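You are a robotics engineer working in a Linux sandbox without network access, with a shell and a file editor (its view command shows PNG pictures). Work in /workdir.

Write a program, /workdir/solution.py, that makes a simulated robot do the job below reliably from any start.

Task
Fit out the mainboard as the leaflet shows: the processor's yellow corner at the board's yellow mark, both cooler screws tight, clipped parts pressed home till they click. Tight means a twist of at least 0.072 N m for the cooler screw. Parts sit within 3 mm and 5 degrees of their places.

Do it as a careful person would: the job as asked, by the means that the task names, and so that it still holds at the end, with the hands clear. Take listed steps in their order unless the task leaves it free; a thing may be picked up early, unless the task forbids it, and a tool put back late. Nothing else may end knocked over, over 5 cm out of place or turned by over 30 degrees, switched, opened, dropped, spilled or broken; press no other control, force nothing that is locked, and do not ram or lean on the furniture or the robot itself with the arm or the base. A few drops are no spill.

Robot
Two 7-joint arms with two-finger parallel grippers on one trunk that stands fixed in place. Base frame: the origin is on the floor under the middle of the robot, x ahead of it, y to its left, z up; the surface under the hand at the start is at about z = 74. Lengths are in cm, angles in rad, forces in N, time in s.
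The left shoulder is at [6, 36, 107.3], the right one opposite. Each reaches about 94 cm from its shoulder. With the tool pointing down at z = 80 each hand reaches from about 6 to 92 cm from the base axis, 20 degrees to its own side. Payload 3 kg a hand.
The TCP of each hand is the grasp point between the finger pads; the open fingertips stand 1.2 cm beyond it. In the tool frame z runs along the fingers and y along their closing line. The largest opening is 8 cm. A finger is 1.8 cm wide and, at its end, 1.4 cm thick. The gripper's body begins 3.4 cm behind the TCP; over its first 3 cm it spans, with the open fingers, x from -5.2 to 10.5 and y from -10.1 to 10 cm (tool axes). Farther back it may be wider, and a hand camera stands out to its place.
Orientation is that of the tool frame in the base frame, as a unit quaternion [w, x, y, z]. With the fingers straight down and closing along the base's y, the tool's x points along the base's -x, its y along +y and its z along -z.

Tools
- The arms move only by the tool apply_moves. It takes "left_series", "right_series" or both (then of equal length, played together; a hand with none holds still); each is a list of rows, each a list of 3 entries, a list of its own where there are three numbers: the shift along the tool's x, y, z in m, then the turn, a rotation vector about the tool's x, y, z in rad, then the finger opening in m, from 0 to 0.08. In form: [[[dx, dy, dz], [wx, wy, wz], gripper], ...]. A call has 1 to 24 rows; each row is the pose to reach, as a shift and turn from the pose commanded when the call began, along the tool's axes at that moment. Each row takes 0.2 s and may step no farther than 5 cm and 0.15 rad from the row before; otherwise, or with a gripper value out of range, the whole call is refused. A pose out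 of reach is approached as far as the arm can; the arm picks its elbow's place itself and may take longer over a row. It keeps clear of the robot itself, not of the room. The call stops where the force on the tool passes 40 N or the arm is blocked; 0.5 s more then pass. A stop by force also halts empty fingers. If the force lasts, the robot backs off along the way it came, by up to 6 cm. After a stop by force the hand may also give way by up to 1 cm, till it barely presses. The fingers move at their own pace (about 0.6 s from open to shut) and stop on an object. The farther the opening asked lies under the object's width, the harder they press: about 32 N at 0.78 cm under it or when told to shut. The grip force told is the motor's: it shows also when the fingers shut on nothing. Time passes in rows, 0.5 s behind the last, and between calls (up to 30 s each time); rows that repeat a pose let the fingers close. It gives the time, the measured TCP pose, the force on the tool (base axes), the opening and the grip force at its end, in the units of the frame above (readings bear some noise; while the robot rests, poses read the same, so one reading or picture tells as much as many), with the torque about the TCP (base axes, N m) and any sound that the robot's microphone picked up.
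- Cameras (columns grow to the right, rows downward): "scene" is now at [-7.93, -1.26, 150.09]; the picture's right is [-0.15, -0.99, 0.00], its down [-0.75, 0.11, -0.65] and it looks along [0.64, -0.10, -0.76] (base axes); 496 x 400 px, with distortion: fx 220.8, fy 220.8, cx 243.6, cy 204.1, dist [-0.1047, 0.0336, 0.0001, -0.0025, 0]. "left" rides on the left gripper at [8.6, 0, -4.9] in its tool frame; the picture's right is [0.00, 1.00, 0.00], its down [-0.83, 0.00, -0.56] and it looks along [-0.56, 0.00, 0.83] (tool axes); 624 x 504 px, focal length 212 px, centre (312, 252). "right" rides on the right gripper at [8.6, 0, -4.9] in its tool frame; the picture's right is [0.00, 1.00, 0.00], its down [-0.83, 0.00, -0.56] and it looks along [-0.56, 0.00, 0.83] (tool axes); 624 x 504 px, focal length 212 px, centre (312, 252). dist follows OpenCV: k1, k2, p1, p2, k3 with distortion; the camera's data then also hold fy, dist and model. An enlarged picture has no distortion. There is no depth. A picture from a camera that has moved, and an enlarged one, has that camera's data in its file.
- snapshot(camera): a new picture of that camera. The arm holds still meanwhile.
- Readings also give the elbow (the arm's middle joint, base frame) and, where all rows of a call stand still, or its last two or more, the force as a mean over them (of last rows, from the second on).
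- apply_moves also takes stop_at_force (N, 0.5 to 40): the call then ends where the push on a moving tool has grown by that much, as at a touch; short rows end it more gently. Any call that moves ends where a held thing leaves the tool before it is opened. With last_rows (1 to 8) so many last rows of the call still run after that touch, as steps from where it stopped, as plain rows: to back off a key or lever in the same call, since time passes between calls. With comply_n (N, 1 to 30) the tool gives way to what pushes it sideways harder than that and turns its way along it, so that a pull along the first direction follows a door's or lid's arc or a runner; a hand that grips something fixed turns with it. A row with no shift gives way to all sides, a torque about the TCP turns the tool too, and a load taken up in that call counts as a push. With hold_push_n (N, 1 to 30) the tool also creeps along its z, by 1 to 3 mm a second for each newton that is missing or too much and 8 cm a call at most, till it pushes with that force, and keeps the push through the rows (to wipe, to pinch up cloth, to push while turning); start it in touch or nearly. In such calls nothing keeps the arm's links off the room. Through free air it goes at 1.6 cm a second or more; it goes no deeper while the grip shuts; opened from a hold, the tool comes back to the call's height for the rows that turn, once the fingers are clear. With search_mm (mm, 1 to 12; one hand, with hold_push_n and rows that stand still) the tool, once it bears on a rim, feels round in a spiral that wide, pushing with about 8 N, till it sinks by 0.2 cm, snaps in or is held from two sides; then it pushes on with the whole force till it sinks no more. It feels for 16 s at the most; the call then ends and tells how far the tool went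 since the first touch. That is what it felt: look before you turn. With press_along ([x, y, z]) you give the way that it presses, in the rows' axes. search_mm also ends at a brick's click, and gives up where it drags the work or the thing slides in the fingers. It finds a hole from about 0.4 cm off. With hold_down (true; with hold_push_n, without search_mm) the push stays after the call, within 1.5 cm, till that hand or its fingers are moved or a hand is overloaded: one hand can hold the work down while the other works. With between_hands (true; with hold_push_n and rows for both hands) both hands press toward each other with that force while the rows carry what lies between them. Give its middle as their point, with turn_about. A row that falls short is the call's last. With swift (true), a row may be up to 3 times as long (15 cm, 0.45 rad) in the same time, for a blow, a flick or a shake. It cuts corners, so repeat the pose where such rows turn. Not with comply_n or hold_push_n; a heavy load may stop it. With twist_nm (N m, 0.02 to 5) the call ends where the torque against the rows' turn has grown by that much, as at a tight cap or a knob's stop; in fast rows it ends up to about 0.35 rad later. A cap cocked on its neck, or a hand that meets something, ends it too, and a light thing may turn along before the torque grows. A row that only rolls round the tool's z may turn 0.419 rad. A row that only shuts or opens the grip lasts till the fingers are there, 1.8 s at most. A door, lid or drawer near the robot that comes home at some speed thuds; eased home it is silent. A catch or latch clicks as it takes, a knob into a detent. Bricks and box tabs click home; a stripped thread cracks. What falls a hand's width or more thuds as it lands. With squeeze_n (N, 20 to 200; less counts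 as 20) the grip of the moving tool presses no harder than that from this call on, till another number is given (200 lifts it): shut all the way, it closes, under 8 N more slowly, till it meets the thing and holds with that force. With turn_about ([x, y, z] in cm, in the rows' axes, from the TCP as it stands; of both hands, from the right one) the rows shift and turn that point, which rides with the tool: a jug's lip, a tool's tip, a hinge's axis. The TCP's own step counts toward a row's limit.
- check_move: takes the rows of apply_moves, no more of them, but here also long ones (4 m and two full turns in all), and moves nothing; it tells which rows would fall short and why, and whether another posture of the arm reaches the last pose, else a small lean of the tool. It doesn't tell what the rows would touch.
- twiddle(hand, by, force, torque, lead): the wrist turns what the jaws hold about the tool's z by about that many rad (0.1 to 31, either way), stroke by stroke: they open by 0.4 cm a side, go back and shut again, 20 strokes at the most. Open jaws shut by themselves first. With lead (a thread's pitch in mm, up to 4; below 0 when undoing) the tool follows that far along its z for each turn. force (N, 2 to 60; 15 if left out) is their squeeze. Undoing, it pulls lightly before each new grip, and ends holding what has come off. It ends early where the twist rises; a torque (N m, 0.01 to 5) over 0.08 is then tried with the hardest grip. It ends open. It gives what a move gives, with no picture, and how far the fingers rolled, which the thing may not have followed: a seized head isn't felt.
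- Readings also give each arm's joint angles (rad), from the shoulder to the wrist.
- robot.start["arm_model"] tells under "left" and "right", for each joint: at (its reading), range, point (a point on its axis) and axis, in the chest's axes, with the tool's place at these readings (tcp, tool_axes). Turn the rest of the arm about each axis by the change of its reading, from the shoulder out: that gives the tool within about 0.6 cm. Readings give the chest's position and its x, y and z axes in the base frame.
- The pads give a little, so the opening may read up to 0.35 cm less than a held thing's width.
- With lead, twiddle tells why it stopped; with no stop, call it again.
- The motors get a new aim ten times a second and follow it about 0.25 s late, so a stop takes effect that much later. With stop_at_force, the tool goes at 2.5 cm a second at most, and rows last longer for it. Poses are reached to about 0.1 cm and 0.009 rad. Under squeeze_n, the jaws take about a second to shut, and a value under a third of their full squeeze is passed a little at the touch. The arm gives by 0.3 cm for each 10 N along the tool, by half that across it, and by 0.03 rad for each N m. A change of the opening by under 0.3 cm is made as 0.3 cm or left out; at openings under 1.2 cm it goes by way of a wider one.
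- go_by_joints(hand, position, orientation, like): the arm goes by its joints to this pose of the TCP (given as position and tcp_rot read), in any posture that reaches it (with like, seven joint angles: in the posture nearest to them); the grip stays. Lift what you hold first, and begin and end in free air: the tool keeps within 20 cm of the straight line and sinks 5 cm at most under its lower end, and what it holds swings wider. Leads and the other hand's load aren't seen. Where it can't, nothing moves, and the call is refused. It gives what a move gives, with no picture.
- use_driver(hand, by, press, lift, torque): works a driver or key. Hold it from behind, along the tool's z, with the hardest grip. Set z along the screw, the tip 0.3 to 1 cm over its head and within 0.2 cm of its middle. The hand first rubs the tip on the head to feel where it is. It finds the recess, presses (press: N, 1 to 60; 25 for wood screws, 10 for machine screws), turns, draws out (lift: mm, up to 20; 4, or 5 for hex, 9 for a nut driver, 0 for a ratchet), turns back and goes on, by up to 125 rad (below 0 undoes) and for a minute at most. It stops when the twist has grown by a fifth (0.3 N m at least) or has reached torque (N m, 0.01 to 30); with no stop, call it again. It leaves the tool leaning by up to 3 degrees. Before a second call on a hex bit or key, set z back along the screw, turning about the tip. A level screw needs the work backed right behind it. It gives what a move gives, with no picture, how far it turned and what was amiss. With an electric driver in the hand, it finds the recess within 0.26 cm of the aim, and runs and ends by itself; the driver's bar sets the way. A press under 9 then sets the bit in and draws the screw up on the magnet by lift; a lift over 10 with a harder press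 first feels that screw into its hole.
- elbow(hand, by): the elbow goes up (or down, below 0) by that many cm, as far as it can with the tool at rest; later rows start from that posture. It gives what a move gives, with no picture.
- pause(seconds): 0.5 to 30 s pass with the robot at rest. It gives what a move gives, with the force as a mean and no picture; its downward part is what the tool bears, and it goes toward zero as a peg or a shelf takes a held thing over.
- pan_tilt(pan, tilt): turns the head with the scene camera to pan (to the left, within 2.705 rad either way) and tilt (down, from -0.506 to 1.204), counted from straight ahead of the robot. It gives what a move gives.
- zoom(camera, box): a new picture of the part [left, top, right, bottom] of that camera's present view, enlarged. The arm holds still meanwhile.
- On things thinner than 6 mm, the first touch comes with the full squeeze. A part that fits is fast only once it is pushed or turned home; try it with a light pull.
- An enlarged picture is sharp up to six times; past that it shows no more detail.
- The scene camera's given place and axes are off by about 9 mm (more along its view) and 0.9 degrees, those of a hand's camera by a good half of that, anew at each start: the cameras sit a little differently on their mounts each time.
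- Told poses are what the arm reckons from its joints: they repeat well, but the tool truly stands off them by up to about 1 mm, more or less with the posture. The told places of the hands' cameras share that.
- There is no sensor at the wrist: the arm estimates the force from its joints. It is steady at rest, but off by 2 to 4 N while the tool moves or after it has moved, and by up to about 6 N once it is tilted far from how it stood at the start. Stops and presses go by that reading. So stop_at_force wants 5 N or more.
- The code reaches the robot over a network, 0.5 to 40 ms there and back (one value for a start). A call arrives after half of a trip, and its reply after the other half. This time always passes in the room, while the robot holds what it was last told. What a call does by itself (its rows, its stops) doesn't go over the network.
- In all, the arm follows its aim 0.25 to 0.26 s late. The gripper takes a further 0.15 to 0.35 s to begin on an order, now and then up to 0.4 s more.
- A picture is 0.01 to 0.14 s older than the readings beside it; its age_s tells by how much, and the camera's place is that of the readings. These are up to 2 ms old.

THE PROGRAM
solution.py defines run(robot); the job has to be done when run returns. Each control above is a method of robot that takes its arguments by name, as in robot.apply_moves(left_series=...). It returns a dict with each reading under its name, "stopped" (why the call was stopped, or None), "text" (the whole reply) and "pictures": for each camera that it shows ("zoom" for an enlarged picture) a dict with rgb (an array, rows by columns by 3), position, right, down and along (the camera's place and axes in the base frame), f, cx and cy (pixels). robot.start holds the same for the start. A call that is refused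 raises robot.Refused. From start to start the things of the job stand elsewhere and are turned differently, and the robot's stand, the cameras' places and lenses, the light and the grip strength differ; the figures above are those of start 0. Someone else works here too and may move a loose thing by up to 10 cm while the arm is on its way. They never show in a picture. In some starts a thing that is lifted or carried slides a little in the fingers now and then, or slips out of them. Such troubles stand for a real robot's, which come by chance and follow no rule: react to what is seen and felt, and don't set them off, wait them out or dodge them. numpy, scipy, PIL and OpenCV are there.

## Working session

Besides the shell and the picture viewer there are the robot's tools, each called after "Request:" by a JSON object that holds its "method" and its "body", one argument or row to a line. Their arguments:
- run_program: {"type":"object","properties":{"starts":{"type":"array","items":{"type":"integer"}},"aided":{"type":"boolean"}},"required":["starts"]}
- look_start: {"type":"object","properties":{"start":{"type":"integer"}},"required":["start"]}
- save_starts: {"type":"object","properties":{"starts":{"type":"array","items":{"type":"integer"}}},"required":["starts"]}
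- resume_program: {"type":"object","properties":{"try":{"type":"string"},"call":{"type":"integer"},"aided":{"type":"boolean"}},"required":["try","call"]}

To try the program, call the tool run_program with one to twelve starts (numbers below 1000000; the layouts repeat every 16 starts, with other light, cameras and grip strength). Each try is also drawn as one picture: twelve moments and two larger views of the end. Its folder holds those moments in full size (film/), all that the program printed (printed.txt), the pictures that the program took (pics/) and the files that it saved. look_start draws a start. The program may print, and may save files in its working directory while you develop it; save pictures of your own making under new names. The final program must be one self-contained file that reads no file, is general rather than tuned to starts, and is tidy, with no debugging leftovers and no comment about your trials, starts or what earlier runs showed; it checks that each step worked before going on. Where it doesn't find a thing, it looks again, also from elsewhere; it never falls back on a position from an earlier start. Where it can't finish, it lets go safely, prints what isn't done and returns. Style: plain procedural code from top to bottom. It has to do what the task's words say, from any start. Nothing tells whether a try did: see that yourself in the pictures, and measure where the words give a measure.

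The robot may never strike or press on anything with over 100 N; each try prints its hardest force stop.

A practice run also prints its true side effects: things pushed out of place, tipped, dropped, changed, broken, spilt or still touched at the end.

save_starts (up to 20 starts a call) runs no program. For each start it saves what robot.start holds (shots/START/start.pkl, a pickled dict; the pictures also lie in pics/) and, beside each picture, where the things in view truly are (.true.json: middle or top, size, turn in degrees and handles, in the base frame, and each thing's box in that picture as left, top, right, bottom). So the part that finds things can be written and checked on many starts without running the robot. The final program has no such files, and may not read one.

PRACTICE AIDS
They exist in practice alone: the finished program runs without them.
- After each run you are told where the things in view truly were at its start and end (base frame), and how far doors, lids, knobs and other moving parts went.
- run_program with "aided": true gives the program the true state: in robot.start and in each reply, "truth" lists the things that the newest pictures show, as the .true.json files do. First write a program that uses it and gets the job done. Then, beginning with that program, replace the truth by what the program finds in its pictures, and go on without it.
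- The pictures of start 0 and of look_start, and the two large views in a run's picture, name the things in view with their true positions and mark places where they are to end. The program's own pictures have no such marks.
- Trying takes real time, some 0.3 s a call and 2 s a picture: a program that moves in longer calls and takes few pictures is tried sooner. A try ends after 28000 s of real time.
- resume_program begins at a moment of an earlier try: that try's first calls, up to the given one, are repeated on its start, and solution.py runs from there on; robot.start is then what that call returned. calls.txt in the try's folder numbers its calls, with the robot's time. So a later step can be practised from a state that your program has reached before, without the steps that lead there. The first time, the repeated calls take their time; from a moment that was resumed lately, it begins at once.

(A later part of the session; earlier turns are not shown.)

```bash
cd /workdir; cat src/h_hold.py src/i_fit.py
```

```text
# ---------------------------------------------------------------- holding

IN_PADS = np.array([1, 0, 1, 0, 1, 0])  # how a thing can slide between the fingers, in the tool's axes


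def held_pose(hand):
    return tool(hand) @ S.held[hand][1]


def goal_for(hand, pose):
    """The tool's pose that puts the held thing at this pose."""
    return pose @ inverse(S.held[hand][1])


def held_fit(name, view, before):
    """Fits a held thing to a picture: where it was, where it may have sagged to, else wherever it fits."""
    pivot, spread = view.tool @ shift(z=0.6), np.array([0.1, 0.1, 0.1, 0.02, 0.03, 0.02])
    best = refine(name, [view], before, before, spread, pivot)
    sag = unit(-view.tool[2, :3] * IN_PADS[:3])
    reach = 0.2 * model_of(name).radius + 0.2
    near = [shift(*depth * sag) for depth in (0.13, 0.26, 0.4)]
    far = [nudge(slide) for slide in S.random.uniform(-1, 1, (120, 6)) * [0.6 * reach, 0, reach, 0, 0.12, 0]]
    lever = apply(inverse(pivot) @ before, model_of(name).middle)
    drooped = [turn("y", pitch) for pitch in range(-90, 91, 6)
               if name in CARDS and apply(pivot @ turn("y", pitch), lever)[2] < apply(pivot, lever)[2]]
    for good, slides, gain, looser in ((0.93, near, 0.04, 1), (0.66, far + drooped, 0.17, 2)):
        if best[1] < good:
            starts = pivot @ np.array(slides) @ inverse(pivot) @ before
            fits = [refine(name, [view], start, start, spread * looser, pivot, reach=0.15 * looser) for start in starts]
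            best = max([best] + [found for found in fits if found[1] > best[1] + gain], key=lambda found: found[1])
    return best


def in_hand(hand):
    """Measures how the held thing sits in the fingers. Gives the angle by which it has turned in them."""
    name, grip = S.held[hand]
    model = model_of(name)
    view = photograph(hand, apply(held_pose(hand), model.middle), 1.1 * model.radius + 0.3)
    check_holds()
    pose, match = held_fit(name, view, view.tool @ grip)
    keep("held", view, pose=pose, name=name)  #dbg
    print("in hand", name, six(inverse(view.tool) @ pose @ inverse(grip)), round(match, 2), width(hand))  #dbg
    if match > 0.7 * clear_match(name):
        S.held[hand] = name, inverse(view.tool) @ pose
    return apart(grip, S.held[hand][1])[1]


def stand_off(name, grasp, pose=None, opening=0.0):
    """How far the hand has to back off from this grasp for its fingertips to be clear of the thing.

    Given the thing's pose, the fingers, at this opening, are to be clear of the things round it as well.
    """
    backs = np.arange(1, 9, 0.25)
    poses = np.array([grasp @ shift(z=-back) for back in backs])
    clear = gaps(poses, hand_boxes(0), model_of(name).boxes, -np.inf) > 0.6
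    if pose is not None:
        clear &= gaps(pose @ poses @ shift(z=0.3), hand_boxes(opening), obstacles(name)) > 0.15
    return backs[clear.argmax()] if clear.any() else backs[-1]


def reach_in(hand, goal, back, force):
    """Moves the open fingers round a thing from back cm away; draws back if they meet something."""
    settle(hand, goal @ shift(z=0.3 - back), 0.07)
    for _ in range(2):
        if not move(hand, goal, 0.4, stop_at_force=force)["stopped"]:
            break
    print("reach in", six(inverse(goal) @ tool(hand)))  #dbg
    if apart(tool(hand), goal)[0] > 0.25:
        move(hand, goal @ shift(z=-back), 1)
        raise Trouble("the fingers met something")
    settle(hand, goal, 0.06)


def grip_shut(hand, name, pose, hold, askew=0.0):
    """Shuts the fingers on a thing; tells whether they hold it. Caught askew, it may seem that much wider."""
    set_fingers(hand, 0)
    if S.reading[hand + "_gripper_force"] < 10:
        stay(hand, 4)
    print("shut", width(hand), hold.span, brief(S.reading, {hand + "_series": 0}))  #dbg
    if not max(hold.least, 0.15) < width(hand) < hold.span + 0.16 + askew:
        set_fingers(hand, hold.opening)
        return False
    S.held[hand] = name, nudge(IN_PADS * six_of(inverse(tool(hand)) @ pose @ hold.reach)) @ inverse(hold.grasp)
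    return True


def pick(name, plan, rise=3.5):
    """Takes a thing up."""
    hand, hold, model = plan.hand, plan.hold, model_of(name)
    print("pick", name, hand, six(hold.reach @ DOWN), float(hold.opening))  #dbg
    pose, back = plan.pose, stand_off(name, hold.reach, plan.pose, hold.opening)
    set_fingers(hand, hold.opening)
    travel(hand, pose @ hold.reach @ shift(z=-back))
    view = photograph(hand, middle_of(name), 1.2 * model.radius + 0.3)
    if in_sight(name, view, pose):
        freedom = LEVEL * [1, 1, 1, 1, 1, name not in SCREWS or abs(pose[2, 2]) < 0.9]
        pose, match = fit(name, [view], pose, min(0.15, 0.1 * model.radius), freedom)
        keep(name, view, pose=pose)  #dbg
        print("hover", name, six(inverse(plan.pose) @ pose), round(match, 2), back)  #dbg
        if match < 0.75 * clear_match(name) or apart(pose @ hold.reach, plan.pose @ hold.reach)[0] > 0.6:
            raise Trouble(f"the {name} is no longer where it was")
    S.things[name] = S.origin = pose
    goal = pose @ hold.reach
    reach_in(hand, goal, back, 8)
    if not grip_shut(hand, name, pose, hold, 0.06 * hold.span if hold.square else 0.35):
        move(hand, goal @ shift(z=-back), 1)
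        raise Trouble(f"the fingers did not get hold of the {name}")
    if move(hand, raised(tool(hand), rise), 0.7)["stopped"]:
        raise Trouble(f"the {name} does not come free")


def drag(name, plan):
    """Slides a flat thing over the table with the shut fingers on top of it."""
    set_fingers(plan.hand, 0)
    travel(plan.hand, raised(plan.touch, 1.5))
    move(plan.hand, raised(plan.touch, -0.6), 0.3, stop_at_force=6)
    down = S.aim[plan.hand][:3, :3].T @ [0, 0, -1]
    move(plan.hand, plan.step @ S.aim[plan.hand], 0.4, hold_push_n=8, press_along=down.tolist())
    print("dragged", six(inverse(plan.step @ plan.touch) @ tool(plan.hand)), brief(S.reading, {plan.hand + "_series": 0}))  #dbg
    move(plan.hand, raised(tool(plan.hand), 3), 0.7)
    put(name, plan.step @ S.things[name])


def release(hand, others):
    """Opens the fingers as far as the others leave room, and draws them back."""
    name, grip = S.held[hand]
    S.things[name], S.held[hand] = held_pose(hand), None
    widest = np.clip(np.ptp(pinched(model_of(name).edge, inverse(grip), 0.25)), width(hand), width(hand) + 0.6)
    openings = widest + np.array([0.45, 0.65, 0.9, 1.2, 1.6])
    room = hand_gaps(np.tile(raised(tool(hand), -0.2), (5, 1, 1)), openings, others, -np.inf)
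    set_fingers(hand, openings[room > 0.15].max(initial=openings[0]))
    move(hand, tool(hand) @ shift(z=-stand_off(name, inverse(grip))), 0.7)


def strain_at(hand, places, wider):
    """The strain of having the held thing at each of the places, with room to open the fingers wider.

    If there is no other way, the fingers may brush against things.
    """
    poses = goal_for(hand, np.reshape(places, (-1, 4, 4)))
    for slack in (0, 0.15, 0.3):
        costs = strain(hand, poses, np.full(len(poses), width(hand) + wider), obstacles(), slack=slack)
        if np.isfinite(costs).any():
            break
    return costs


def put_down(hand, places):
    """Sets the held thing down at the handiest of the places."""
    name = S.held[hand][0]
    costs = strain_at(hand, places, 0.6) + [apart(place, held_pose(hand))[0] / 100 for place in places]
    if not np.isfinite(costs).any():
        raise NoWay(f"there is no place for the {name}")
    place = places[costs.argmin()]
    print("put down", name, show(place))  #dbg
    travel(hand, goal_for(hand, raised(place, 3)))
    if in_hand(hand) > 8:
        travel(hand, goal_for(hand, raised(place, 3)))
    settle(hand, goal_for(hand, raised(place, 2.6)), 0.08)
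    move(hand, goal_for(hand, raised(place, -0.15)), 0.3, stop_at_force=6)
    release(hand, obstacles())
    S.things[name] = place


def meet(giver):
    """Brings the held part and the other hand together. Gives the hold that this hand is to take."""
    (name, grip), taker = S.held[giver], other_hand(giver)
    park(taker)
    for hold, place in handovers(name, giver, inverse(grip), width(giver), taking_costs(name, taker), slack=0.15):
        goal, ready = goal_for(giver, place), place @ hold.grasp @ shift(z=-stand_off(name, hold.grasp) - 4)
        if route(giver, S.aim[giver], goal, all_but(giver)) \
                and route(taker, S.aim[taker], ready, joined(obstacles(), placed(carried(giver), goal))):
            print("handover", show(place), six(hold.grasp @ DOWN), hold.span)  #dbg
            set_fingers(taker, hold.opening)
            travel(giver, goal)
            travel(taker, ready, alone=False)
            return hold
    raise NoWay(f"the {name} cannot be passed to the other hand")


def seen_by_taker(giver, grasp):
    """The pose of the part in the one hand as the other hand's camera sees it."""
    name, before = S.held[giver][0], held_pose(giver)
    model = model_of(name)
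    view = photograph(other_hand(giver), apply(before, model.middle), 1.1 * model.radius + 0.4)
    sight = np.linalg.qr((before[:3, 3] - camera(view)[:3, 3])[:, None], "complete")[0]
    pivot = shift(*(before @ grasp)[:3, 3])
    pivot[:3, :3] = sight * np.linalg.det(sight)
    pose, match = refine(name, [view], before, before, np.array([0.05, 0.2, 0.2, 0.015, 0.015, 0.015]), pivot,
                         placed(hand_boxes(width(giver)), tool(giver)), 0.25)
    keep("taker", view, pose=pose, name=name)  #dbg
    print("taker sees", six(inverse(before @ grasp) @ pose @ grasp), round(match, 2))  #dbg
    return pose if match > 0.7 * clear_match(name) else before


def hand_over(giver):
    """Passes the held part to the other hand, in a hold with which that one can seat it."""
    name, taker, hold = S.held[giver][0], other_hand(giver), meet(giver)
    back = stand_off(name, hold.grasp) + 0.4
    if in_hand(giver) > 8:
        raise Trouble(f"the {name} has turned in the fingers")
    move(taker, held_pose(giver) @ hold.grasp @ shift(z=-back), 1.5, stop_at_force=8)
    pose = seen_by_taker(giver, hold.grasp)
    checkpoint("meeting")  #dbg
    reach_in(taker, pose @ hold.grasp, back, 6)
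    if not grip_shut(taker, name, pose, hold, 0.1 * hold.span):
        move(taker, pose @ hold.grasp @ shift(z=-back - 4), 1)
        raise Trouble(f"the other hand did not get hold of the {name}")
    release(giver, placed(hand_boxes(width(taker)), tool(taker)))
    move(giver, tool(giver) @ shift(z=-5), 2)
    in_hand(taker)


# ---------------------------------------------------------------- fitting a part

ROUND_ABOUT = np.array([(0, 0), (0, 0), (1, 0), (-1, 0), (0, 1), (0, -1), (1, 1), (-1, -1), (1, -1), (-1, 1)])


def sight_board(hand, point):
    """Measures the board's pose by the dots round a point on it. Tells whether they were seen."""
    board = S.things["board"]
    for target, half in ((0.8 * point * [1, 1, 0], 6), (0 * point, 11)):
        view = photograph(hand, apply(board, target), half)
        match = match_dots(view, board, 0.3) or match_dots(view, board, 1.5)
        keep("dots", view)  #dbg
        print("dots", match and (six(inverse(board) @ match[0]), len(match[1])))  #dbg
        if match and len(match[1]) >= 10:
            put("board", levelled(match[0]))
            return True
    return False


def best_seat(hand):
    """The handiest way to seat the part as it is held; None if there is none."""
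    seats = PARTS[S.held[hand][0]].seats
    costs = strain_at(hand, S.things["board"] @ seats, 0.4)
    print("seat costs", costs.min().round(1))  #dbg
    return seats[costs.argmin()] if np.isfinite(costs).any() else None


def over_seat(hand, seat, height):
    return goal_for(hand, raised(S.things["board"] @ seat, height))


def off_seat(hand, seat):
    """The held thing's pose as seen from its seat."""
    return inverse(S.things["board"] @ seat) @ held_pose(hand)


def push_down(hand, force, count, **options):
    way = S.aim[hand][:3, :3].T @ [0, 0, -1]
    return stay(hand, count, hold_push_n=force, press_along=way.tolist(), **options)


def bear_down(hand, force):
    """Takes a step toward pressing with this force, and straight down, although the arm gives slantwise."""
    felt = S.reading[hand + "_force"] - S.idle
    down = 0.04 * np.clip(force - felt[2], -20, 7)
    inward = unit((shoulder(hand) - tool(hand)[:3, 3])[:2])
    move(hand, shift(*(0.007 * felt[:2] + 0.15 * down * inward), -down) @ S.aim[hand])


def ease_off(hand):
    """Takes the push off what the hand bears on."""
    for _ in range(5):
        if S.reading[hand + "_force"][2] - S.idle[2] > 4:
            bear_down(hand, 0)
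    print("eased", brief(S.reading, {hand + "_series": 0}))  #dbg


def bring_over(hand, seat, height):
    """Brings the held thing above its seat and measures the board from there.

    If the thing hides the dots, the board is measured from a little aside, else with the other hand's camera.
    """
    for aside in (shift(), shift(0, 4, 5), shift(0, -4, 5)):
        try:
            travel(hand, over_seat(hand, aside @ seat, height))
        except NoWay:
            continue
        if sight_board(hand, seat[:3, 3]):
            break
    else:
        park(hand)
        locate("board")
    if apart(tool(hand), over_seat(hand, seat, height))[0] > 1:
        travel(hand, over_seat(hand, seat, height))


def lower(hand, seat, aside):
    """Lowers the held part onto its seat, a little aside, till it touches. Tells whether it has gone in."""
    name = S.held[hand][0]
    kind, aim, turned = PARTS[name], seat @ shift(*aside), in_hand(hand)
    if turned > 15 and name not in SCREWS or turned > 3 and best_seat(hand) is None:
        raise Trouble(f"the {name} has turned in the fingers")
    settle(hand, over_seat(hand, aim, kind.entry + 0.3))
    S.idle = np.array(S.reading[hand + "_force"])
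    print("over", six(off_seat(hand, seat)))  #dbg
    for _ in range(2):
        move(hand, over_seat(hand, aim, -0.1), 0.15, stop_at_force=6)
        print("lowered", six(off_seat(hand, seat)))  #dbg
        if off_seat(hand, seat)[2, 3] < kind.home:
            return True
    return False


def back_up(hand, seat):
    """Lifts the held part off its seat and measures the board anew."""
    move(hand, raised(tool(hand), PARTS[S.held[hand][0]].entry + 0.9 - off_seat(hand, seat)[2, 3]), 0.5)
    sight_board(hand, seat[:3, 3])


def lay_in(hand, seat):
    """Lays a loose part into its seat; where it catches, tries again a little aside."""
    name = S.held[hand][0]
    for aside in 0.09 * ROUND_ABOUT:
        if lower(hand, seat, aside):
            if name not in SCREWS:
                push_down(hand, 8, 4)
                ease_off(hand)
            return
        back_up(hand, seat)
    raise Trouble(f"the {name} does not go into its seat")


def press_home(hand):
    """Pushes down ever harder till the clips snap, and eases off again; tells whether they did."""
    for _ in range(14):
        if "snap" in S.sounds or S.reading[hand + "_force"][2] - S.idle[2] > 31:
            break
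        bear_down(hand, 34)
        print("push", show(tool(hand)), brief(S.reading, {hand + "_series": 0}))  #dbg
    ease_off(hand)
    return "snap" in S.sounds


def clip_in(hand, seat):
    """Presses a part home till it clicks; where it catches, feels round for the way in."""
    name, S.sounds = S.held[hand][0], ""
    for attempt, aside in enumerate(0.09 * ROUND_ABOUT[:6]):
        entered = lower(hand, seat, aside)
        if attempt and not entered:
            push_down(hand, 14, 4, search_mm=4)
            print("searched", six(off_seat(hand, seat)), brief(S.reading, {hand + "_series": 0}))  #dbg
        if (entered or attempt) and press_home(hand) or "snap" in S.sounds:
            return
        if entered and (attempt > 1 or tool(hand)[2, 2] > -0.96):
            release(hand, obstacles())
            raise Trouble(f"the {name} has to be gripped anew to be pressed home")
        back_up(hand, seat)
    raise Trouble(f"the {name} does not click home")


def seat_taken(name, pose):
    """The seat in which a part with this pose sits; None if there is none."""
    for seat in PARTS[name].seats:
        away = inverse(S.things["board"] @ seat) @ pose
        lowest, angle = (-0.7, 10) if name in SCREWS else (-0.25, 3)
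        if np.hypot(*away[:2, 3]) < 0.2 and lowest < away[2, 3] < 0.25 and apart(np.eye(4), away)[1] < angle:
            return seat
    return None


def seen_seated(hand, name):
    """Whether a picture shows the part to sit in its seat."""
    model, pose = model_of(name), S.things[name]
    view = photograph(hand, middle_of(name), 1.2 * model.radius + 0.3)
    spread = np.array([0.05, 0.05, 0.2, 0.03, 0.03, 0.01]) * np.repeat([1, 3 / model.radius], 3)
    found, match = refine(name, [view], pose, pose, spread, pose, obstacles(name))
    keep("after", view, pose=found, name=name)  #dbg
    print("after", six(inverse(pose) @ found), round(match, 2))  #dbg
    return match > 0.8 * clear_match(name) and seat_taken(name, found) is not None


def seat_part(hand):
    """Puts the held part into its seat, and notes it as seated once that is heard or seen."""
    name, seat = S.held[hand][0], best_seat(hand)
    if seat is None:
        raise Trouble(f"the {name} cannot be seated as it is held")
    kind = PARTS[name]
    bring_over(hand, seat, kind.entry + 1.6)
    checkpoint("over " + name)  #dbg
    if kind.clips:
        clip_in(hand, seat)
        S.seats[name] = seat
    else:
        lay_in(hand, seat)
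    print("seated", six(off_seat(hand, seat)))  #dbg
    release(hand, obstacles())
    put(name, S.things["board"] @ seat)
    move(hand, raised(tool(hand), 1.5))
    if not kind.clips and seen_seated(hand, name):
        S.seats[name] = seat


def let_go(hand):
    """Sets down what the hand holds: in its stand or on the bare table, else where it was taken, else anyhow."""
    name = S.held[hand][0]
    move(hand, raised(tool(hand), 2), 0.7)
    if name == "driver":
        return return_driver(hand)
    for places in (free_spots(name), [S.origin], free_spots(name, [resting(name, held_pose(hand))])):
        try:
            return put_down(hand, places)
        except NoWay:
            continue
    set_down_here(hand)


def set_down_here(hand):
    """Lowers the held thing till it touches, and lets it go."""
    move(hand, raised(tool(hand), TABLE - tool(hand)[2, 3]), 0.5, stop_at_force=6)
    release(hand, obstacles())


def recover():
    """Frees the hands after a mishap, and looks round if things may have been pushed."""
    for hand in HANDS:
        if S.held[hand]:
            let_go(hand)
    if S.doubt or "board" not in S.things:
        locate("board")
        renew_stock()


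def install(name):
    """Fetches a part and fits it, with new attempts after a mishap."""
    laid = False
    for attempt in range(14):
        try:
            recover()
            if name in S.seats:
                return
            if name in SCREWS and not S.before:
                S.before = look_round(middle_of("board") + [0, 0, 2], 14)
            locate(name)
            seat = None if PARTS[name].clips else seat_taken(name, S.things[name])
            if seat is not None:
                S.seats[name] = seat
                continue
            plan, purpose = plan_pick(name, laid)
            if purpose == "drag":
                drag(name, plan)
                continue
            pick(name, plan)
            in_hand(plan.hand)
            if purpose == "free":
                put_down(plan.hand, free_spots(name, [resting(name, held_pose(plan.hand))]))
            elif purpose == "lay":
                put_down(plan.hand, free_spots(name))
                laid = True
            elif best_seat(plan.hand) is None:
                checkpoint("picked " + name)  #dbg
                hand_over(plan.hand)
                seat_part(other_hand(plan.hand))
            else:
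                seat_part(plan.hand)
        except Trouble as trouble:
            print("Trying again:", trouble)
            trouble_seen(trouble)  #dbg
            if attempt % 3 == 2 and name in known(*S.seats):
                S.lost[name] = S.things.pop(name)  # perhaps something else has been taken for it
    if name not in S.seats:
        raise Trouble(f"the {name} could not be fitted")
```

```bash
cd /workdir; cat dev/s.sh dev/hooks.py dev/e13.py dev/e16.py; cat src/k_run.py; ls runs | tail -20
```

```text
#!/bin/bash
# s.sh run from to [width] : the essentials only
awk -F: -v a=$2 -v b=$3 '$1+0>=a && $1+0<=b' /workdir/runs/$1*/debug.txt | grep -E "DROP|TRUE moved|inspect|pick |hover|reach in|shut|in hand|Trying|handover|taker|put down|lowered|moved|searched|seated|plan" | grep -v "yellow" | sed 's/ first .*//; s/ [lr] f\[.*//; s/network card/N/; s/video card/V/; s/memory stick/M/; s/memory /M/; s/Trying again/!!/' | sed -E 's/([0-9]\.[0-9]{2})[0-9]+/\1/g' | cut -c1-${4:-140}

# ---- dev hooks
import pickle as _pk, time as _tm, os as _os, glob as _gl, traceback as _tb
np.set_printoptions(precision=3, suppress=True, linewidth=170)
LOG = []
S.calls = 0
def dump(name='log.pkl'): _pk.dump(LOG, open(name, 'wb'))
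def show(p): return '(%.2f %.2f %.2f y%.1f t%.1f)'%(*p[:3,3],heading(p),np.degrees(np.arccos(max(-1,min(1,p[2,2])))))
def six(p): return '[%.2f %.2f %.2f | %.1f %.1f %.1f]'%(*p[:3,3],*np.degrees(rotation_vector(p)))
def _plain(v): return SimpleNamespace(**{**vars(v),'maps':[],'rgb':cv2.imencode('.jpg',v.rgb,[1,96])[1],'open':cv2.imencode('.png',v.open)[1]})
def keep(tag,v,**kw):
    LOG.append(dict(tag=tag,view=_plain(v),mount=dict(S.mount),balance=dict(S.balance),things=dict(S.things),held=dict(S.held),call=S.calls,table_edge=getattr(S,"table_edge",30),truth=getattr(S,"truth",None),**kw));return v
def checkpoint(tag):
    d={k:v for k,v in vars(S).items() if k not in ('robot','models','reading')}
    d['before']=[]
    _pk.dump((tag,S.reading['time_s'],S.reading['left_position'],S.reading['right_position'],d),open('state_%s_%d.pkl'%(tag.replace(' ','_'),S.calls),'wb'));print('CHECKPOINT',tag,S.calls,S.reading['time_s'],'cpu %.0f'%_tm.process_time(),'MB',__import__('resource').getrusage(0).ru_maxrss//1024)
def restore(robot,path):
    tag,t,l,r,d=_pk.load(open(_gl.glob('/workdir/runs/'+path)[0],'rb'))
    S.sounds,S.seats,S.lost,S.tight,S.tried,S.doubt,S.in_stand='',{},{},[],[],False,IN_STAND
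    vars(S).update(d);S.robot=robot;S.reading=robot.start;S.models={}
    print('RESTORED',tag,t,robot.start['time_s'],l,robot.start['left_position'])
say=print
_dbg=open('debug.txt','w')
def print(*a,**k): say('%d:'%S.calls,*a,file=_dbg,flush=True)
def brief(r,args):
    h=[x for x in HANDS if x+'_series' in args or args.get('hand')==x]
    return ' '.join('%s f%s tq%s w%.2f g%.0f'%(x[0],r[x+'_force'],r[x+'_wrist_torque'],r[x+'_grip_width'],r[x+'_gripper_force']) for x in h).replace(', ',',')+' | '+'|'.join(l.replace('the force on the tool changed by as much as was asked; the commanded pose now lies on the row\'s line, as far along as the tool got','FORCE') for l in r['text'].split('\n') if not l.startswith(('left_','right_','chest','head pan','time_s','left joints','right joints')))
class Enough(Exception): pass
S.troubles=0;MAX_TROUBLES=10
def trouble_seen(t):
    say(S.calls,t);S.troubles+=1
    if S.troubles>=MAX_TROUBLES: raise Enough
def guarded(f):
    def run(robot):
        try: f(robot)
        except Enough: say('enough')
        except Exception: say(S.calls,_tb.format_exc()[-500:]);print(_tb.format_exc())
        finally: dump()
    return run
run=guarded(run)
_TN={'board':'bare mainboard','processor':'processor','frame':'socket frame','cooler':'processor cooler','tall sink':'tall regulator heat sink','low sink':'low regulator heat sink','chipset sink':'chipset heat sink','drive sink':'drive heat sink','screw':'cooler screw','fan':'cooler fan','memory':'memory stick','video card':'video card','network card':'network card'}
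_seen={};_call0=call
def call(name,**a):
    r=_call0(name,**a)
    T=r.get('truth')
    if T and name=='zoom':
        T=[t for t in (T['things'] if isinstance(T,dict) else T) if 'centre' in t and 'yaw' in t]
        S.truth=T
        for h in HANDS:
            if S.held[h]:
                n,g=S.held[h];k=n.rstrip(' 12');p=tool(h)@g;m=apply(p,model_of(n).middle)
                c=[t for t in T if t['name']==_TN.get(k) or (k=='driver' and 'electric' in t['name'] and 'stand' not in t['name'])]
                if c:
                    t=min(c,key=lambda t:np.linalg.norm(t['centre']-m))
                    print('TRUE held',n,'off(tool)',(tool(h)[:3,:3].T@(t['centre']-m)).round(2),'in tool',apply(inverse(tool(h)),t['centre']).round(2),'yaw',t['yaw'],'tilt',t['tilt'],'belief',show(p))
        hn=[_TN.get(x[0].rstrip(' 12')) for x in S.held.values() if x]
        for t in T:
            if t['name'] in hn: continue
            old=_seen.setdefault(t['name'],[]);c=np.array([*t['centre'],t['yaw']/10,t['tilt']/10])
            if old and min(abs(c-o).max() for o in old)>0.35 and (len(old)>1 or t['name'] not in('cooler screw','memory stick')): print('TRUE moved',t['name'],t['centre'],t['yaw'],t['tilt'],'first',old[0])
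            if not old or min(abs(c-o).max() for o in old)>0.35: old.append(c)
    return r
# drop campaign: every named part is let fall once at a random point of its carry
_rng=np.random.default_rng(int(_tm.time()*1000)%100000);_due={};_travel0=travel;_pick0=pick;MAX_TROUBLES=99
def let_fall(hand,rest_):
    name=S.held[hand][0];print('DROP',name,show(held_pose(hand)))
    S.opening[hand]=min(8,width(hand)+1.2)
    call('apply_moves',**{hand+'_series':rows(hand,(list(rest_)+[rest_[-1]]*4)[:4])});review_aim(hand,0)
    move(hand,raised(tool(hand),3)) if not check_none(hand) else 0
def check_none(hand):
    h=S.held[hand];S.held[hand]=None;move(hand,tool(hand)@shift(z=-3));set_fingers(hand,0);S.lost[h[0]]=S.dropped;S.things.pop(h[0],None)
    raise Trouble('DROPPED '+h[0])
def travel(hand,goal,alone=True):
    name=S.held[hand] and S.held[hand][0]
    if name and _due.get(name):
        _due[name]-=1
        if not _due[name]:
            if alone: park(other_hand(hand))
            way=route(hand,S.aim[hand],goal,all_but(hand))
            if way:
                k=min(len(way)-1,int(_rng.uniform(0.1,1.1)*len(way)))
                if k: follow(hand,way[:k])
                S.dropped=way[min(k+1,len(way)-1)]@S.held[hand][1]
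                let_fall(hand,way[k:])
    return _travel0(hand,goal,alone)
_ts0=trouble_seen;_cnt={}
def trouble_seen(t):
    _cnt.setdefault(S.now,[]).append('%d %s'%(S.calls,str(t)[-42:]));checkpoint('trouble') if 'DROPPED' not in str(t) else 0
    if len(_cnt[S.now])>=8: raise Enough

_left={};_bring0=bring_over;_top0=shows_top;_force=set()
def bring_over(hand,seat,height):
    n=S.held[hand][0]
    if _left.get(n): _left[n]-=1;_due[n]=1
    return _bring0(hand,seat,height)
def shows_top(name,view,pose):
    r=_top0(name,view,pose)
    if name in _force: _force.discard(name);print('FORCED flip',r);return False
    return r
def campaign(robot,names,drops,flips=()):
    start_up(robot);S.now='ready';get_ready()
    for name in names:
        if name in SCREWS+('fan',) and 'cooler' not in S.seats or name=='cooler' and 'processor' not in S.seats: continue
        S.now=name;_left[name]=drops.get(name,0);c=S.calls
        if name in flips: _force.add(name);S.lost[name]=S.things.pop(name)
        try: install(name)
        except (Enough,Trouble): pass
        T=_cnt.get(name,[]);U=[t for t in T if 'DROPPED' not in t]
        if name not in S.seats or U: say(name,'OK' if name in S.seats else 'FAILED',c,len(T)-len(U),U[:3])
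        checkpoint(name)
        if any(S.held.values()): clear_hands()
    clear_hands();say(S.calls,'done',len(S.seats))

# cards only, one drop each, anywhere on the carry
_U=_rng.uniform
def trouble_seen(t):
    c=_cnt.setdefault(S.now,[]);c.append('%d %s'%(S.calls,str(t)[-42:]));checkpoint('trouble') if 'DROPPED' not in str(t) else 0
    if len(c)>=7 or sum('not to be seen' in x for x in c)>=2: raise Enough
@guarded
def run(robot): campaign(robot,CARDS,dict.fromkeys(CARDS,1))


# ---------------------------------------------------------------- the job

def get_ready():
    """Finds all things, with new attempts if that fails."""
    for _ in range(3):
        try:
            return prepare()
        except Trouble as trouble:
            print("Looking again:", trouble)
            trouble_seen(trouble)  #dbg
    raise Trouble("the things could not be found")


def clear_hands():
    """Sets down whatever is still held, and takes the hands away from the work."""
    for hand in HANDS:
        for step in (let_go, set_down_here):
            try:
                if S.held[hand]:
                    step(hand)
            except Trouble as trouble:
                print("While letting go:", trouble)
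    for hand in HANDS:
        try:
            park(hand)
        except Trouble as trouble:
            print("While drawing back:", trouble)


def run(robot):
    start_up(robot)
    try:
        get_ready()
        for name in PARTS:
            install(name)
            checkpoint(name)  #dbg
            if name == SCREWS[-1]:
                tighten_screws()
                checkpoint("tight")  #dbg
    except Trouble as trouble:
        print("Giving up:", trouble)
        say("Giving up:", trouble)  #dbg
    clear_hands()
    undone = [f"{name} not fitted" for name in PARTS if name not in S.seats]
    undone += [f"{name} not tight" for name in SCREWS if name not in S.tight]
    undone += ["driver not in its stand"] * (not driver_stands())
    print("Not done: " + ", ".join(undone) if undone else "All parts are fitted and both screws are tight.")
    say(S.calls, undone or "ALL DONE")  #dbg
043_start250
043_start251
043_start252
043_start254
044_start256
044_start257
044_start258
044_start259
044_start260
044_start262
044_start263
044_start264
045_start272
045_start274
045_start275
045_start277
045_start279
045_start281
045_start283
045_start286
```

```bash
cd /workdir; cat src/g_plan.py
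```

```text
# ---------------------------------------------------------------- planning

def from_above(cost, yaw, span, x, y, tips, top):
    """Grasps (cost, pose, width) with the fingertips at the height tips, upright and leaning."""
    result = []
    for lean in np.radians([0, -12, 12, -24, 24, -36, 36, -48, 48]):
        depth = top - tips
        corner = (1.2 * np.sin(lean) - 0.9 * np.cos(lean) * np.sign(lean)) * max(1 - depth / 1.8, 0)
        corner *= min(1, 0.9 * abs(np.tan(lean)) / depth)  # a shallow grasp is made with the pad's lower corner
        pose = shift(-corner, 0, tips + 1.2 * np.cos(lean) + 0.9 * abs(np.sin(lean))) @ spin([0, -lean, 0]) @ DOWN
        result.append((cost + 8 * lean ** 2 + abs(lean), flat(x, y, 0, yaw) @ pose, span))
    return result


def seen_from(frame, grasps):
    return [(cost, frame @ pose, span) for cost, pose, span in grasps]


def holds_from(grasps, rolls=(0,), play=0.8):
    """The grasps, either way round, with the tool's pose and the fingers' width both shut and open.

    To a thin thing, the open fingers may come rolled about its x by some degrees; shutting them turns it square.
    """
    table = [(cost + abs(roll) / 9, pose @ turn("z", flip), span, span - 0.4, span + play + abs(roll) / 18,
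              shift(*pose[:3, 3]) @ turn("x", roll) @ shift(*-pose[:3, 3]) @ pose @ turn("z", flip), roll == 0)
             for cost, pose, span in grasps for flip in (0, 180) for roll in rolls if span < 3 or not roll]
    return SimpleNamespace(**dict(zip(("cost", "grasp", "span", "least", "opening", "reach", "square"),
                                      map(np.array, zip(*table)))))


def hold_of(holds, k):
    return SimpleNamespace(**{key: values[k] for key, values in vars(holds).items()})


def part(seat, ways, entry, home, grasps, clips=True, **options):
    """A part: its seat on the board, in how many ways it fits there, how far above the seat it may first
    meet something, under which height it has found its way in, and how it can be held."""
    return SimpleNamespace(seats=np.array([flat(*seat, 360 * k / ways) for k in range(ways)]), entry=entry,
                           home=home, clips=clips, holds=holds_from(grasps, **options))


SCREW_LYING = inverse(POSTURES["screw"][0]) @ shift(z=TABLE)
SCREW_GRASPS = (
    [(abs(lean) / 15 + 0.3 * abs(x), shift(z=1.17) @ turn("y", lean) @ shift(x, 0, 0.95) @ DOWN, 0.9)
     for lean in (0, -10, 10, -20, 20) for x in (0, -0.45, 0.45) if x * lean <= 0]
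    + [(0, SCREW_LYING @ shift(-0.22, 0, 1.28) @ DOWN, 0.45)]
    + seen_from(SCREW_LYING, from_above(1, 0, 0.9, 1.13, 0, 0.08, 0.8)))
VIDEO_GRASPS = (
    [grasp for x in (0.3, -1.3) for grasp in from_above(abs(x), 0, 2.1, x, -0.975, 4.1, 6.33)]
    + [grasp for x, bottom in ((7.4, 0.54), (-3.1, 0)) for grasp in seen_from(
        turn("x", -90), from_above(0, 0, 6.33 - bottom, x, -(6.33 + bottom) / 2, -1.1, 0.9))]
    + seen_from(turn("x", 90), from_above(0, 0, 5.5, 7.4, 3.5, 0.4, 1.93)))
MEMORY_GRASPS = [grasp for y in (0, -2.5, 2.5) for grasp in from_above(abs(y), 90, 0.62, 0, y, 1.9, 3.45)]
NETWORK_GRASPS = [grasp for x in (0.3, -1.3, 1.8) for grasp in from_above(abs(x - 0.3), 0, 0.76, x, -0.3, 3.2, 5)]
PARTS = {  # in the leaflet's order
    "processor": part((-1.4, 4, 0.3), 1, 0.3, 0.13, from_above(0, 0, 3.15, 0, 0, 0.2, 0.44)
                      + from_above(0.3, 90, 3.15, 0, 0, 0.2, 0.44), clips=False, play=0.4),
    "frame": part((-1.4, 4, 0), 4, 0.75, 0.18, from_above(0, 0, 5.78, 0, 0, 0.2, 0.7)
                  + from_above(0, 90, 5.78, 0, 0, 0.2, 0.7), clips=False),
    "low sink": part((-1.4, 8.8, 0.14), 2, 0.75, 0.4, from_above(0, 0, 1.6, 0, 0, 0.75, 1.5)
                     + from_above(3, 90, 4.8, 0, 0, 0.8, 1.5)),
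    "tall sink": part((-8.6, 4.4, 0.14), 2, 0.75, 0.4, from_above(0, 0, 4.6, 0, 0, 1.0, 2.2)
                      + from_above(1, 90, 2.2, 0, 0, 0.7, 2.2)),
    "drive sink": part((-3.6, -1.4, 0.14), 2, 0.75, 0.4, from_above(0, 0, 2.2, 0, 0, 0.64, 1)
                       + from_above(3, 90, 6, 0, 0, 0.45, 1)),
    "chipset sink": part((8, -6.8, 0.14), 2, 0.75, 0.4, from_above(0, 0, 3.6, 0, 0, 0.25, 1.2)
                         + from_above(0.5, 0, 3.6, 0, 0, 0.66, 1.2) + from_above(3, 90, 2.6, 0, 0, 0.45, 1.2)),
    "cooler": part((-1.4, 4, 0.74), 2, 0.95, 0.25, from_above(0, 0, 5.8, 0, 0, 1.3, 3)
                   + from_above(2, 90, 5.8, 0, 0, 1.4, 3), clips=False),
    "screw 1": part((3.3, 4, 0.82), 48, 0.55, 0.25, SCREW_GRASPS, clips=False),
    "screw 2": part((-6.1, 4, 0.82), 48, 0.55, 0.25, SCREW_GRASPS, clips=False),
    "fan": part((-1.4, 4, 3.74), 4, 0.6, 0.35, from_above(0, 0, 6, 0, 0, 0.25, 1.5)
                + from_above(0, 90, 6, 0, 0, 0.25, 1.5)),
    "memory 1": part((6.6, 2.8, 0.19), 1, 0.6, 0.37, MEMORY_GRASPS),
    "memory 2": part((9, 2.8, 0.19), 1, 0.6, 0.37, MEMORY_GRASPS),
    "network card": part((-6.35, -8.8, 0.15), 1, 0.6, 0.37, NETWORK_GRASPS),
    "video card": part((-3.2, -4.4, 0.15), 1, 0.8, 0.55, VIDEO_GRASPS, rolls=(0, -11, 11, -20, 20, -28, 28)),
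}
DRIVER_HOLDS = holds_from(from_above(0, 90, 4.2, 0, 0, 18.2, 21.7) + from_above(1, 0, 4.2, 0, 0, 18.2, 21.7), play=1.6)


def pinched(points, pose, spare):
    """The range in the tool's y of the points that lie between the pads, taken as larger by spare."""
    x, y, z = apply(inverse(pose), points).T
    y = y[(np.abs(x) < 0.9 + spare) & (np.abs(z - 0.3) < 0.9 + spare)]
    return np.array([y.min(), y.max()]) if len(y) else np.zeros(2)


def makeshift_holds(name, play=0.8, askew=False):
    """Holds for a thing that has fallen anyhow: from above, closing along one of its own axes.

    Askew, they close in any direction, and the thing may turn in the fingers as they shut.
    """
    model, vertical, grasps = model_of(name), S.things[name][2, :3], []
    ways, skin = np.eye(3)[np.abs(vertical) < 0.55], np.vstack([model.face, model.edge])
    if name == "network card":  # its chips leave no room for a fingertip
        skin = np.vstack([skin, skin[(np.abs(skin[:, 1]) < 0.1) & (skin[:, 2] > 0.56)] - [0, 0.6, 0]])
    for across in [(turn("z", yaw) @ S.things[name])[0, :3] for yaw in range(0, 180, 15)] if askew else ways:
        frame, up = np.eye(4), unit(vertical - across * (vertical @ across))
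        frame[:3, :3] = np.column_stack([np.cross(across, up), across, up])
        frame[:3, 3] = model.middle
        points = apply(inverse(frame), skin)
        step = min(model.radius / 3, 1.1)
        count = int((points[:, 0].max() + 0.5) / step)
        for x in step * np.arange(-count, count + 1):
            top = points[np.abs(points[:, 0] - x) < 0.9, 2].max(initial=-np.inf)
            for tips in {max(points[:, 2].min() + 0.1, top - depth) for depth in (0.32, 0.5, 1, 1.7)[not askew:]}:
                for cost, pose, _ in from_above(abs(x) / 3, 0, 0, x, 0, tips, top) if top > tips + 0.2 else []:
                    inner, outer = pinched(points, pose, -0.1), pinched(points, pose, 0.1)
                    if 0.3 < np.ptp(inner) and np.ptp(outer) < 7.2 and (askew or np.ptp(outer) < np.ptp(inner) + 0.1):
                        span = outer if askew else inner
                        grasps.append((cost + 0.6 / (top - tips), frame @ pose @ shift(y=span.mean()), np.ptp(span)))
    if not grasps:
        raise NoWay(f"the {name} offers no hold")
    holds = holds_from(grasps, play=play)
    holds.least *= not askew
    return holds


def hand_gaps(poses, openings, others, floor=TABLE):
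    """The least gap to the others of the hand at each pose with each opening, and on its way in."""
    least = np.zeros(len(poses))
    for opening in np.unique(openings):
        these = openings == opening
        least[these] = np.minimum(*(gaps(poses[these] @ shift(z=-back), hand_boxes(opening), others, floor)
                                    for back in (0, 1.5)))
    return least


def strain(hand, poses, openings, others, rise=3.5, slack=0.0):
    """How awkward each pose is for the hand, which also has to rise from it; infinite where it cannot.

    With slack, the hand may seem to overlap the others by that much.
    """
    costs = np.full(len(poses), np.inf)
    gap = hand_gaps(poses, openings, others) + slack
    fine = np.flatnonzero(gap > 0.03)
    if len(fine):
        angles, room = postures(hand, poses[fine])
        room = np.minimum(room, postures(hand, raised(poses[fine], rise))[1])
        gap = np.minimum.reduce([gap[fine], arm_gaps(hand, angles) + 0.5,
                                 hand_gaps(raised(poses[fine], 1.5), openings[fine], others) + slack])
        costs[fine] = np.where(np.minimum(room, gap) > 0.03, 0.12 / room.clip(0.03) + 0.1 / gap.clip(0.03), np.inf)
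    return costs


def easiest(hand, places, grasps, openings, others, rise=3.5, slack=0.0):
    """For each grasp, the least strain with the thing at one of the places, and that place."""
    poses = (np.asarray(places)[:, None] @ grasps).reshape(-1, 4, 4)
    table = strain(hand, poses, np.tile(openings, len(places)), others, rise, slack).reshape(len(places), -1)
    return table.min(0), np.asarray(places)[table.argmin(0)]


def hold_costs(name, holds):
    """The costs of the holds; infinite where the gripper's body would touch the thing."""
    poses, halves = hand_boxes(8)
    clear = gaps(holds.grasp, (poses[6:], halves[6:]), model_of(name).boxes, -np.inf) > 0.15
    return np.where(clear, holds.cost, np.inf)


def seat_costs(name, hand, holds):
    """The strain of seating the part with this hand in each of the holds."""
    return easiest(hand, S.things["board"] @ PARTS[name].seats, holds.grasp, holds.span + 0.4, obstacles(name))[0]


def meetings(name, giver, given, taken):
    """Low poses of the part in free air where the one hand can hold it so and the other take it so."""
    down, across = unit(given[:3, 2] + taken[:3, 2]), unit(taken[:3, 2] - given[:3, 2]) * side_of(giver)
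    level = np.eye(4)
    level[:3, :3] = np.cross(down, across), across, -down
    level = level @ shift(*-(given[:3, 3] + taken[:3, 3]) / 2)
    poses = np.array([flat(x, y, z, yaw) @ turn("y", lean) @ level for x in (42, 52, 62) for y in (-24, -12, 0, 12, 24)
                      for z in (79, 83, 88, 94) for yaw in (0, -30, 30) for lean in (0, -20)])
    others = obstacles(name)
    costs = np.where(gaps(poses, model_of(name).boxes, others) > 2, (poses @ given)[:, 2, 3] / 10, np.inf)
    under = np.array([shift(*apply(pose, model_of(name).middle)[:2], TABLE + 2) for pose in poses])
    costs += gaps(under, (np.eye(4)[None], np.array([[6, 6, 2]])), others, -np.inf) < 0  # bare table is the safest
    costs += np.maximum(S.table_edge + 14 - under[:, 0, 3], 0) / 5
    for hand, grasp in ((giver, given), (other_hand(giver), taken)):
        fine = np.flatnonzero(np.isfinite(costs) & (gaps(poses @ grasp, hand_boxes(8), others) > 1.5))
        if not len(fine):
            return []
        angles, room = postures(hand, poses[fine] @ grasp)
        room = np.minimum(room, postures(hand, poses[fine] @ grasp @ shift(z=-8))[1])
        more = np.full(len(poses), np.inf)
        more[fine] = np.where((room > 0.2) & (arm_gaps(hand, angles) > 1), 0.5 / room.clip(0.2), np.inf)
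        costs += more
    return poses[np.argsort(costs)[:min(6, np.isfinite(costs).sum())]]


def taking_costs(name, taker):
    """The costs of the part's holds for a hand that is to take it over and seat it."""
    holds = PARTS[name].holds
    return np.where(holds.square, hold_costs(name, holds) + seat_costs(name, taker, holds), np.inf)


def handovers(name, giver, given, span, costs, slack=0.0):
    """The ways in which the other hand can take the part over, as its hold and the part's pose."""
    holds = PARTS[name].holds
    gap = hand_gaps(holds.grasp, holds.opening, placed(hand_boxes(span + 0.5), given), -np.inf) + slack
    askew = np.abs(holds.grasp[:, :3, 2] @ given[:3, 2]) < 0.95
    costs = np.where((gap > 0.05) & askew, costs + 0.1 / gap.clip(0.05), np.inf)
    for k in np.argsort(costs)[:min(4, np.isfinite(costs).sum())]:
        for pose in meetings(name, giver, given, holds.grasp[k]):
            yield hold_of(holds, k), pose


def free_spots(name, lying=None):
    """Poses at which the thing could lie on the bare table, as usual or in the given postures."""
    model = model_of(name)
    places = [shift(x, y) for x in np.arange(S.table_edge + model.radius + 3, 70, 3) for y in range(-48, 49, 3)]
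    room = (shift(z=TABLE + 2)[None], np.array([[model.radius + 2.5] * 2 + [1]]))
    costs = [max(np.linalg.norm(place[:2, 3] - shoulder(hand)[:2]) for hand in HANDS) - 2 * gap
             + 0.25 * np.linalg.norm(place[:2, 3] - middle_of(name)[:2]) if gap > 0 else np.inf
             for place, gap in zip(places, gaps(places, room, obstacles(name), -np.inf))]
    chosen = []
    for k in np.argsort(costs)[:np.isfinite(costs).sum()]:
        if len(chosen) < 4 and all(np.linalg.norm(places[k] - other) > 7 for other in chosen):
            chosen.append(places[k])
    return [place @ turn("z", yaw) @ shift(*-apply(pose, model.middle)[:2]) @ pose for place in chosen
            for yaw in range(0, 360, 45) for pose in lying or ON_TABLE.get(name.rstrip(" 12"), [shift(z=TABLE)])]


def fingertips(pose, span):
    return apply(pose, [[0, -span / 2, 1.2], [0, span / 2, 1.2]])


def staleness(name, tips):
    """How often the thing has been tried with the fingertips at about these places."""
    distances = [min(np.abs(tips - old.tips).max(), np.abs(tips - old.tips[::-1]).max())
                 for old in S.tried.get(name, [])]
    return np.exp(-np.square(distances)).sum()


def picks_of(name, holds, rise=3.5, slack=0.0):
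    """The ways to take the thing up, the easiest first; those that have been tried before cost more."""
    pose, picks = S.things[name], []
    standing = name in SCREWS and abs(pose[2, 2]) > 0.9
    alike = [pose @ turn("z", yaw) for yaw in (range(0, 360, 30) if standing else [0])]
    for hand in HANDS:
        costs, poses = easiest(hand, alike, holds.reach, holds.opening, obstacles(name), rise, slack)
        costs += hold_costs(name, holds)
        for k in np.flatnonzero(np.isfinite(costs)):
            tips = fingertips(poses[k] @ holds.reach[k], holds.span[k])
            picks.append(SimpleNamespace(cost=costs[k] + 1.2 * staleness(name, tips), hand=hand, number=k,
                                         pose=poses[k], hold=hold_of(holds, k), tips=tips))
    return sorted(picks, key=lambda plan: plan.cost)


def cheapest(picks, more):
    """The best pick, given what each hold costs each hand later on, and its cost; None if there is none."""
    costs = [plan.cost + more[plan.hand][plan.number] for plan in picks] + [np.inf]
    return picks[np.argmin(costs)] if min(costs) < np.inf else None, min(costs)


def pick_to_pass(name, picks):
    """The easiest pick after which the other hand can take the part over and seat it."""
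    costs = {hand: taking_costs(name, other_hand(hand)) for hand in HANDS}
    for plan in picks[:400]:
        for _ in handovers(name, plan.hand, plan.hold.grasp, plan.hold.span, costs[plan.hand]):
            return plan
    return None


def pick_to_lay(name, picks):
    """The easiest pick after which the part can be laid on the table the right way up."""
    spots = free_spots(name)
    for plan in [plan for plan in picks if spots and (spots[0] @ plan.hold.grasp)[2, 2] < -0.5][:24]:
        if easiest(plan.hand, spots, plan.hold.grasp[None], [plan.hold.span + 0.6], obstacles(name))[0][0] < np.inf:
            return plan
    return None


def plan_hold(name, holds, laid, slack=0.0):
    """How to pick the part up in one of the holds, to "seat" it or to "lay" it down in a handier way.

    It is laid down where there is no other way, or, unless that has been done before, only an awkward one.
    """
    picks = picks_of(name, holds, slack=slack)
    direct, cost = cheapest(picks, {hand: seat_costs(name, hand, holds) for hand in HANDS})
    print("plan", name, slack, len(picks), round(float(cost), 1))  #dbg
    aside = pick_to_lay(name, picks) if cost > 6 else None
    if laid or name in CARDS + SCREWS or not aside:
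        plan = direct or pick_to_pass(name, picks)
        if plan:
            return plan, "seat"
    if aside:
        return aside, "lay"
    raise NoWay(f"no hand can take the {name}")


def plan_free(name, play, slack):
    """How to pick a hemmed-in part up anyhow, so as to put it down on the bare table."""
    for plan in picks_of(name, makeshift_holds(name, play, askew=True), slack=slack):
        print("plan askew", name, play, round(float(plan.cost), 1))  #dbg
        return plan, "free"
    raise NoWay(f"no hand can take the {name}")


def plan_drag(name):
    """How to slide a part that lies flat away from the things round it, with the shut fingers on top of it."""
    model, pose, others = model_of(name), S.things[name], obstacles(name)
    skin, middle = apply(pose, np.vstack([model.face, model.edge])), middle_of(name)
    top = skin[np.linalg.norm((skin - middle)[:, :2], axis=1) < 1.2, 2].max(initial=-np.inf)
    if not TABLE < top < TABLE + 3:
        raise NoWay(f"the {name} does not lie flat")
    steps = np.array([flat(0, 0, 0, yaw) @ shift(length) @ turn("z", -yaw) for yaw in range(0, 360, 20)
                      for length in np.arange(0, 12, 0.5)])
    gap = gaps(steps @ pose, model.cores, others, -np.inf).reshape(18, -1)
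    room = gaps(steps @ shift(*middle[:2]) @ resting(name, pose), model.cores, others, -np.inf)
    passable = np.minimum.accumulate(gap, 1).ravel() > min(gap[0, 0], 0) - 0.1
    inside = skin[:, 0].min() + steps[:, 0, 3] > min(S.table_edge + 3, skin[:, 0].min())
    costs = np.linalg.norm(steps[:, :2, 3], axis=1) / 8 - room.clip(None, 2.8)
    costs[~(passable & inside & (room > max(room[0], 0) + 0.6))] = np.inf
    touches = np.array([touch for yaw in range(0, 360, 30)
                        for _, touch, _ in from_above(0, yaw, 0, *middle[:2], top, top + 0.05)[:5]])
    for step in steps[np.argsort(costs)[:min(8, np.isfinite(costs).sum())]]:
        table = [sum(strain(hand, ends, np.zeros(len(touches)), others) for ends in (touches, step @ touches))
                 + 20 * (1 + touches[:, 2, 2]) for hand in HANDS]
        if np.isfinite(table).any():
            side, k = np.unravel_index(np.argmin(table), (2, len(touches)))
            print("plan drag", name, step[:2, 3], round(top, 2), np.min(table).round(1))  #dbg
            plan = SimpleNamespace(hand=HANDS[side], touch=touches[k], step=step, tips=fingertips(touches[k], 0))
            return plan, "drag"
    raise NoWay(f"the {name} cannot be slid clear")


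def plan_pick(name, laid):
    """How to get at the part, and what for. A method that has failed where the part now lies comes last."""
    methods = [lambda: plan_hold(name, PARTS[name].holds, laid),
               lambda: plan_hold(name, makeshift_holds(name), laid),
               lambda: plan_drag(name),
               lambda: plan_hold(name, makeshift_holds(name, 0.4), laid, 0.15),
               lambda: plan_free(name, 0.7, 0),
               lambda: plan_free(name, 0.4, 0.15),
               lambda: plan_free(name, 0.3, 0.35)]
    failed = [old.method for old in S.tried.get(name, []) if np.linalg.norm(old.middle - middle_of(name)) < 1]
    for k in sorted(range(len(methods)), key=lambda k: max(failed.count(k) - (k == 0), 0)):
        try:
            plan, purpose = methods[k]()
        except NoWay:
            continue
        S.tried.setdefault(name, []).append(SimpleNamespace(method=k, tips=plan.tips, middle=middle_of(name)))
        return plan, purpose
    raise Trouble(f"no hand can take the {name}")


def plan_driver():
    """How to pick the driver up so that it reaches both screws and its stand."""
    stops = [S.things["board"] @ PARTS[name].seats[::4] @ shift(z=1) for name in SCREWS]
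    stops.append(driver_places(range(0, 360, 30)))
    for makeshift in (False, True):
        holds = makeshift_holds("driver") if makeshift else DRIVER_HOLDS
        more = {hand: sum(easiest(hand, places, holds.grasp, holds.span, obstacles("driver"))[0]
                          for places in stops) for hand in HANDS}
        plan, cost = cheapest(picks_of("driver", holds, 8), more)
        print("plan driver", makeshift, cost)  #dbg
        if plan:
            S.tried.setdefault("driver", []).append(plan)
            return plan
    raise Trouble("no hand can bring the driver to the screws")


def driver_places(yaws):
    """The driver's pose in its stand, turned by each of these angles."""
    return np.array([S.things["stand"] @ S.in_stand @ turn("z", yaw) for yaw in yaws])
```

```bash
cd /workdir; grep -n "CHECKPOINT" runs/045_start275/debug.txt | cut -c1-100; grep -c dragged runs/045*/debug.txt
```

```text
37:58: CHECKPOINT stock 58 111.3 cpu 38 MB 339
70:129: CHECKPOINT over memory 1 129 240.5 cpu 52 MB 375
84:143: CHECKPOINT memory 1 143 252.6 cpu 52 MB 375
118:219: CHECKPOINT picked memory 2 219 376.5 cpu 72 MB 375
126:233: CHECKPOINT meeting 233 402.8 cpu 73 MB 375
134:257: CHECKPOINT over memory 2 257 435.5 cpu 73 MB 375
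176:322: CHECKPOINT trouble 322 489.3 cpu 73 MB 375
193:352: CHECKPOINT over memory 2 352 537.1 cpu 77 MB 375
209:371: CHECKPOINT memory 2 371 554.0 cpu 77 MB 375
239:425: CHECKPOINT over network card 425 639.4 cpu 91 MB 375
251:442: CHECKPOINT network card 442 654.4 cpu 91 MB 375
263:462: CHECKPOINT picked video card 462 687.5 cpu 94 MB 375
269:473: CHECKPOINT meeting 473 707.3 cpu 95 MB 375
291:526: CHECKPOINT trouble 526 813.5 cpu 107 MB 375
322:648: CHECKPOINT picked video card 648 1040.0 cpu 158 MB 418
329:660: CHECKPOINT meeting 660 1060.7 cpu 158 MB 418
338:677: CHECKPOINT over video card 677 1089.7 cpu 159 MB 418
353:698: CHECKPOINT video card 698 1108.8 cpu 159 MB 418
runs/045_start272/debug.txt:1
runs/045_start274/debug.txt:0
runs/045_start275/debug.txt:0
runs/045_start277/debug.txt:0
runs/045_start279/debug.txt:1
runs/045_start281/debug.txt:2
runs/045_start283/debug.txt:0
runs/045_start286/debug.txt:0
```

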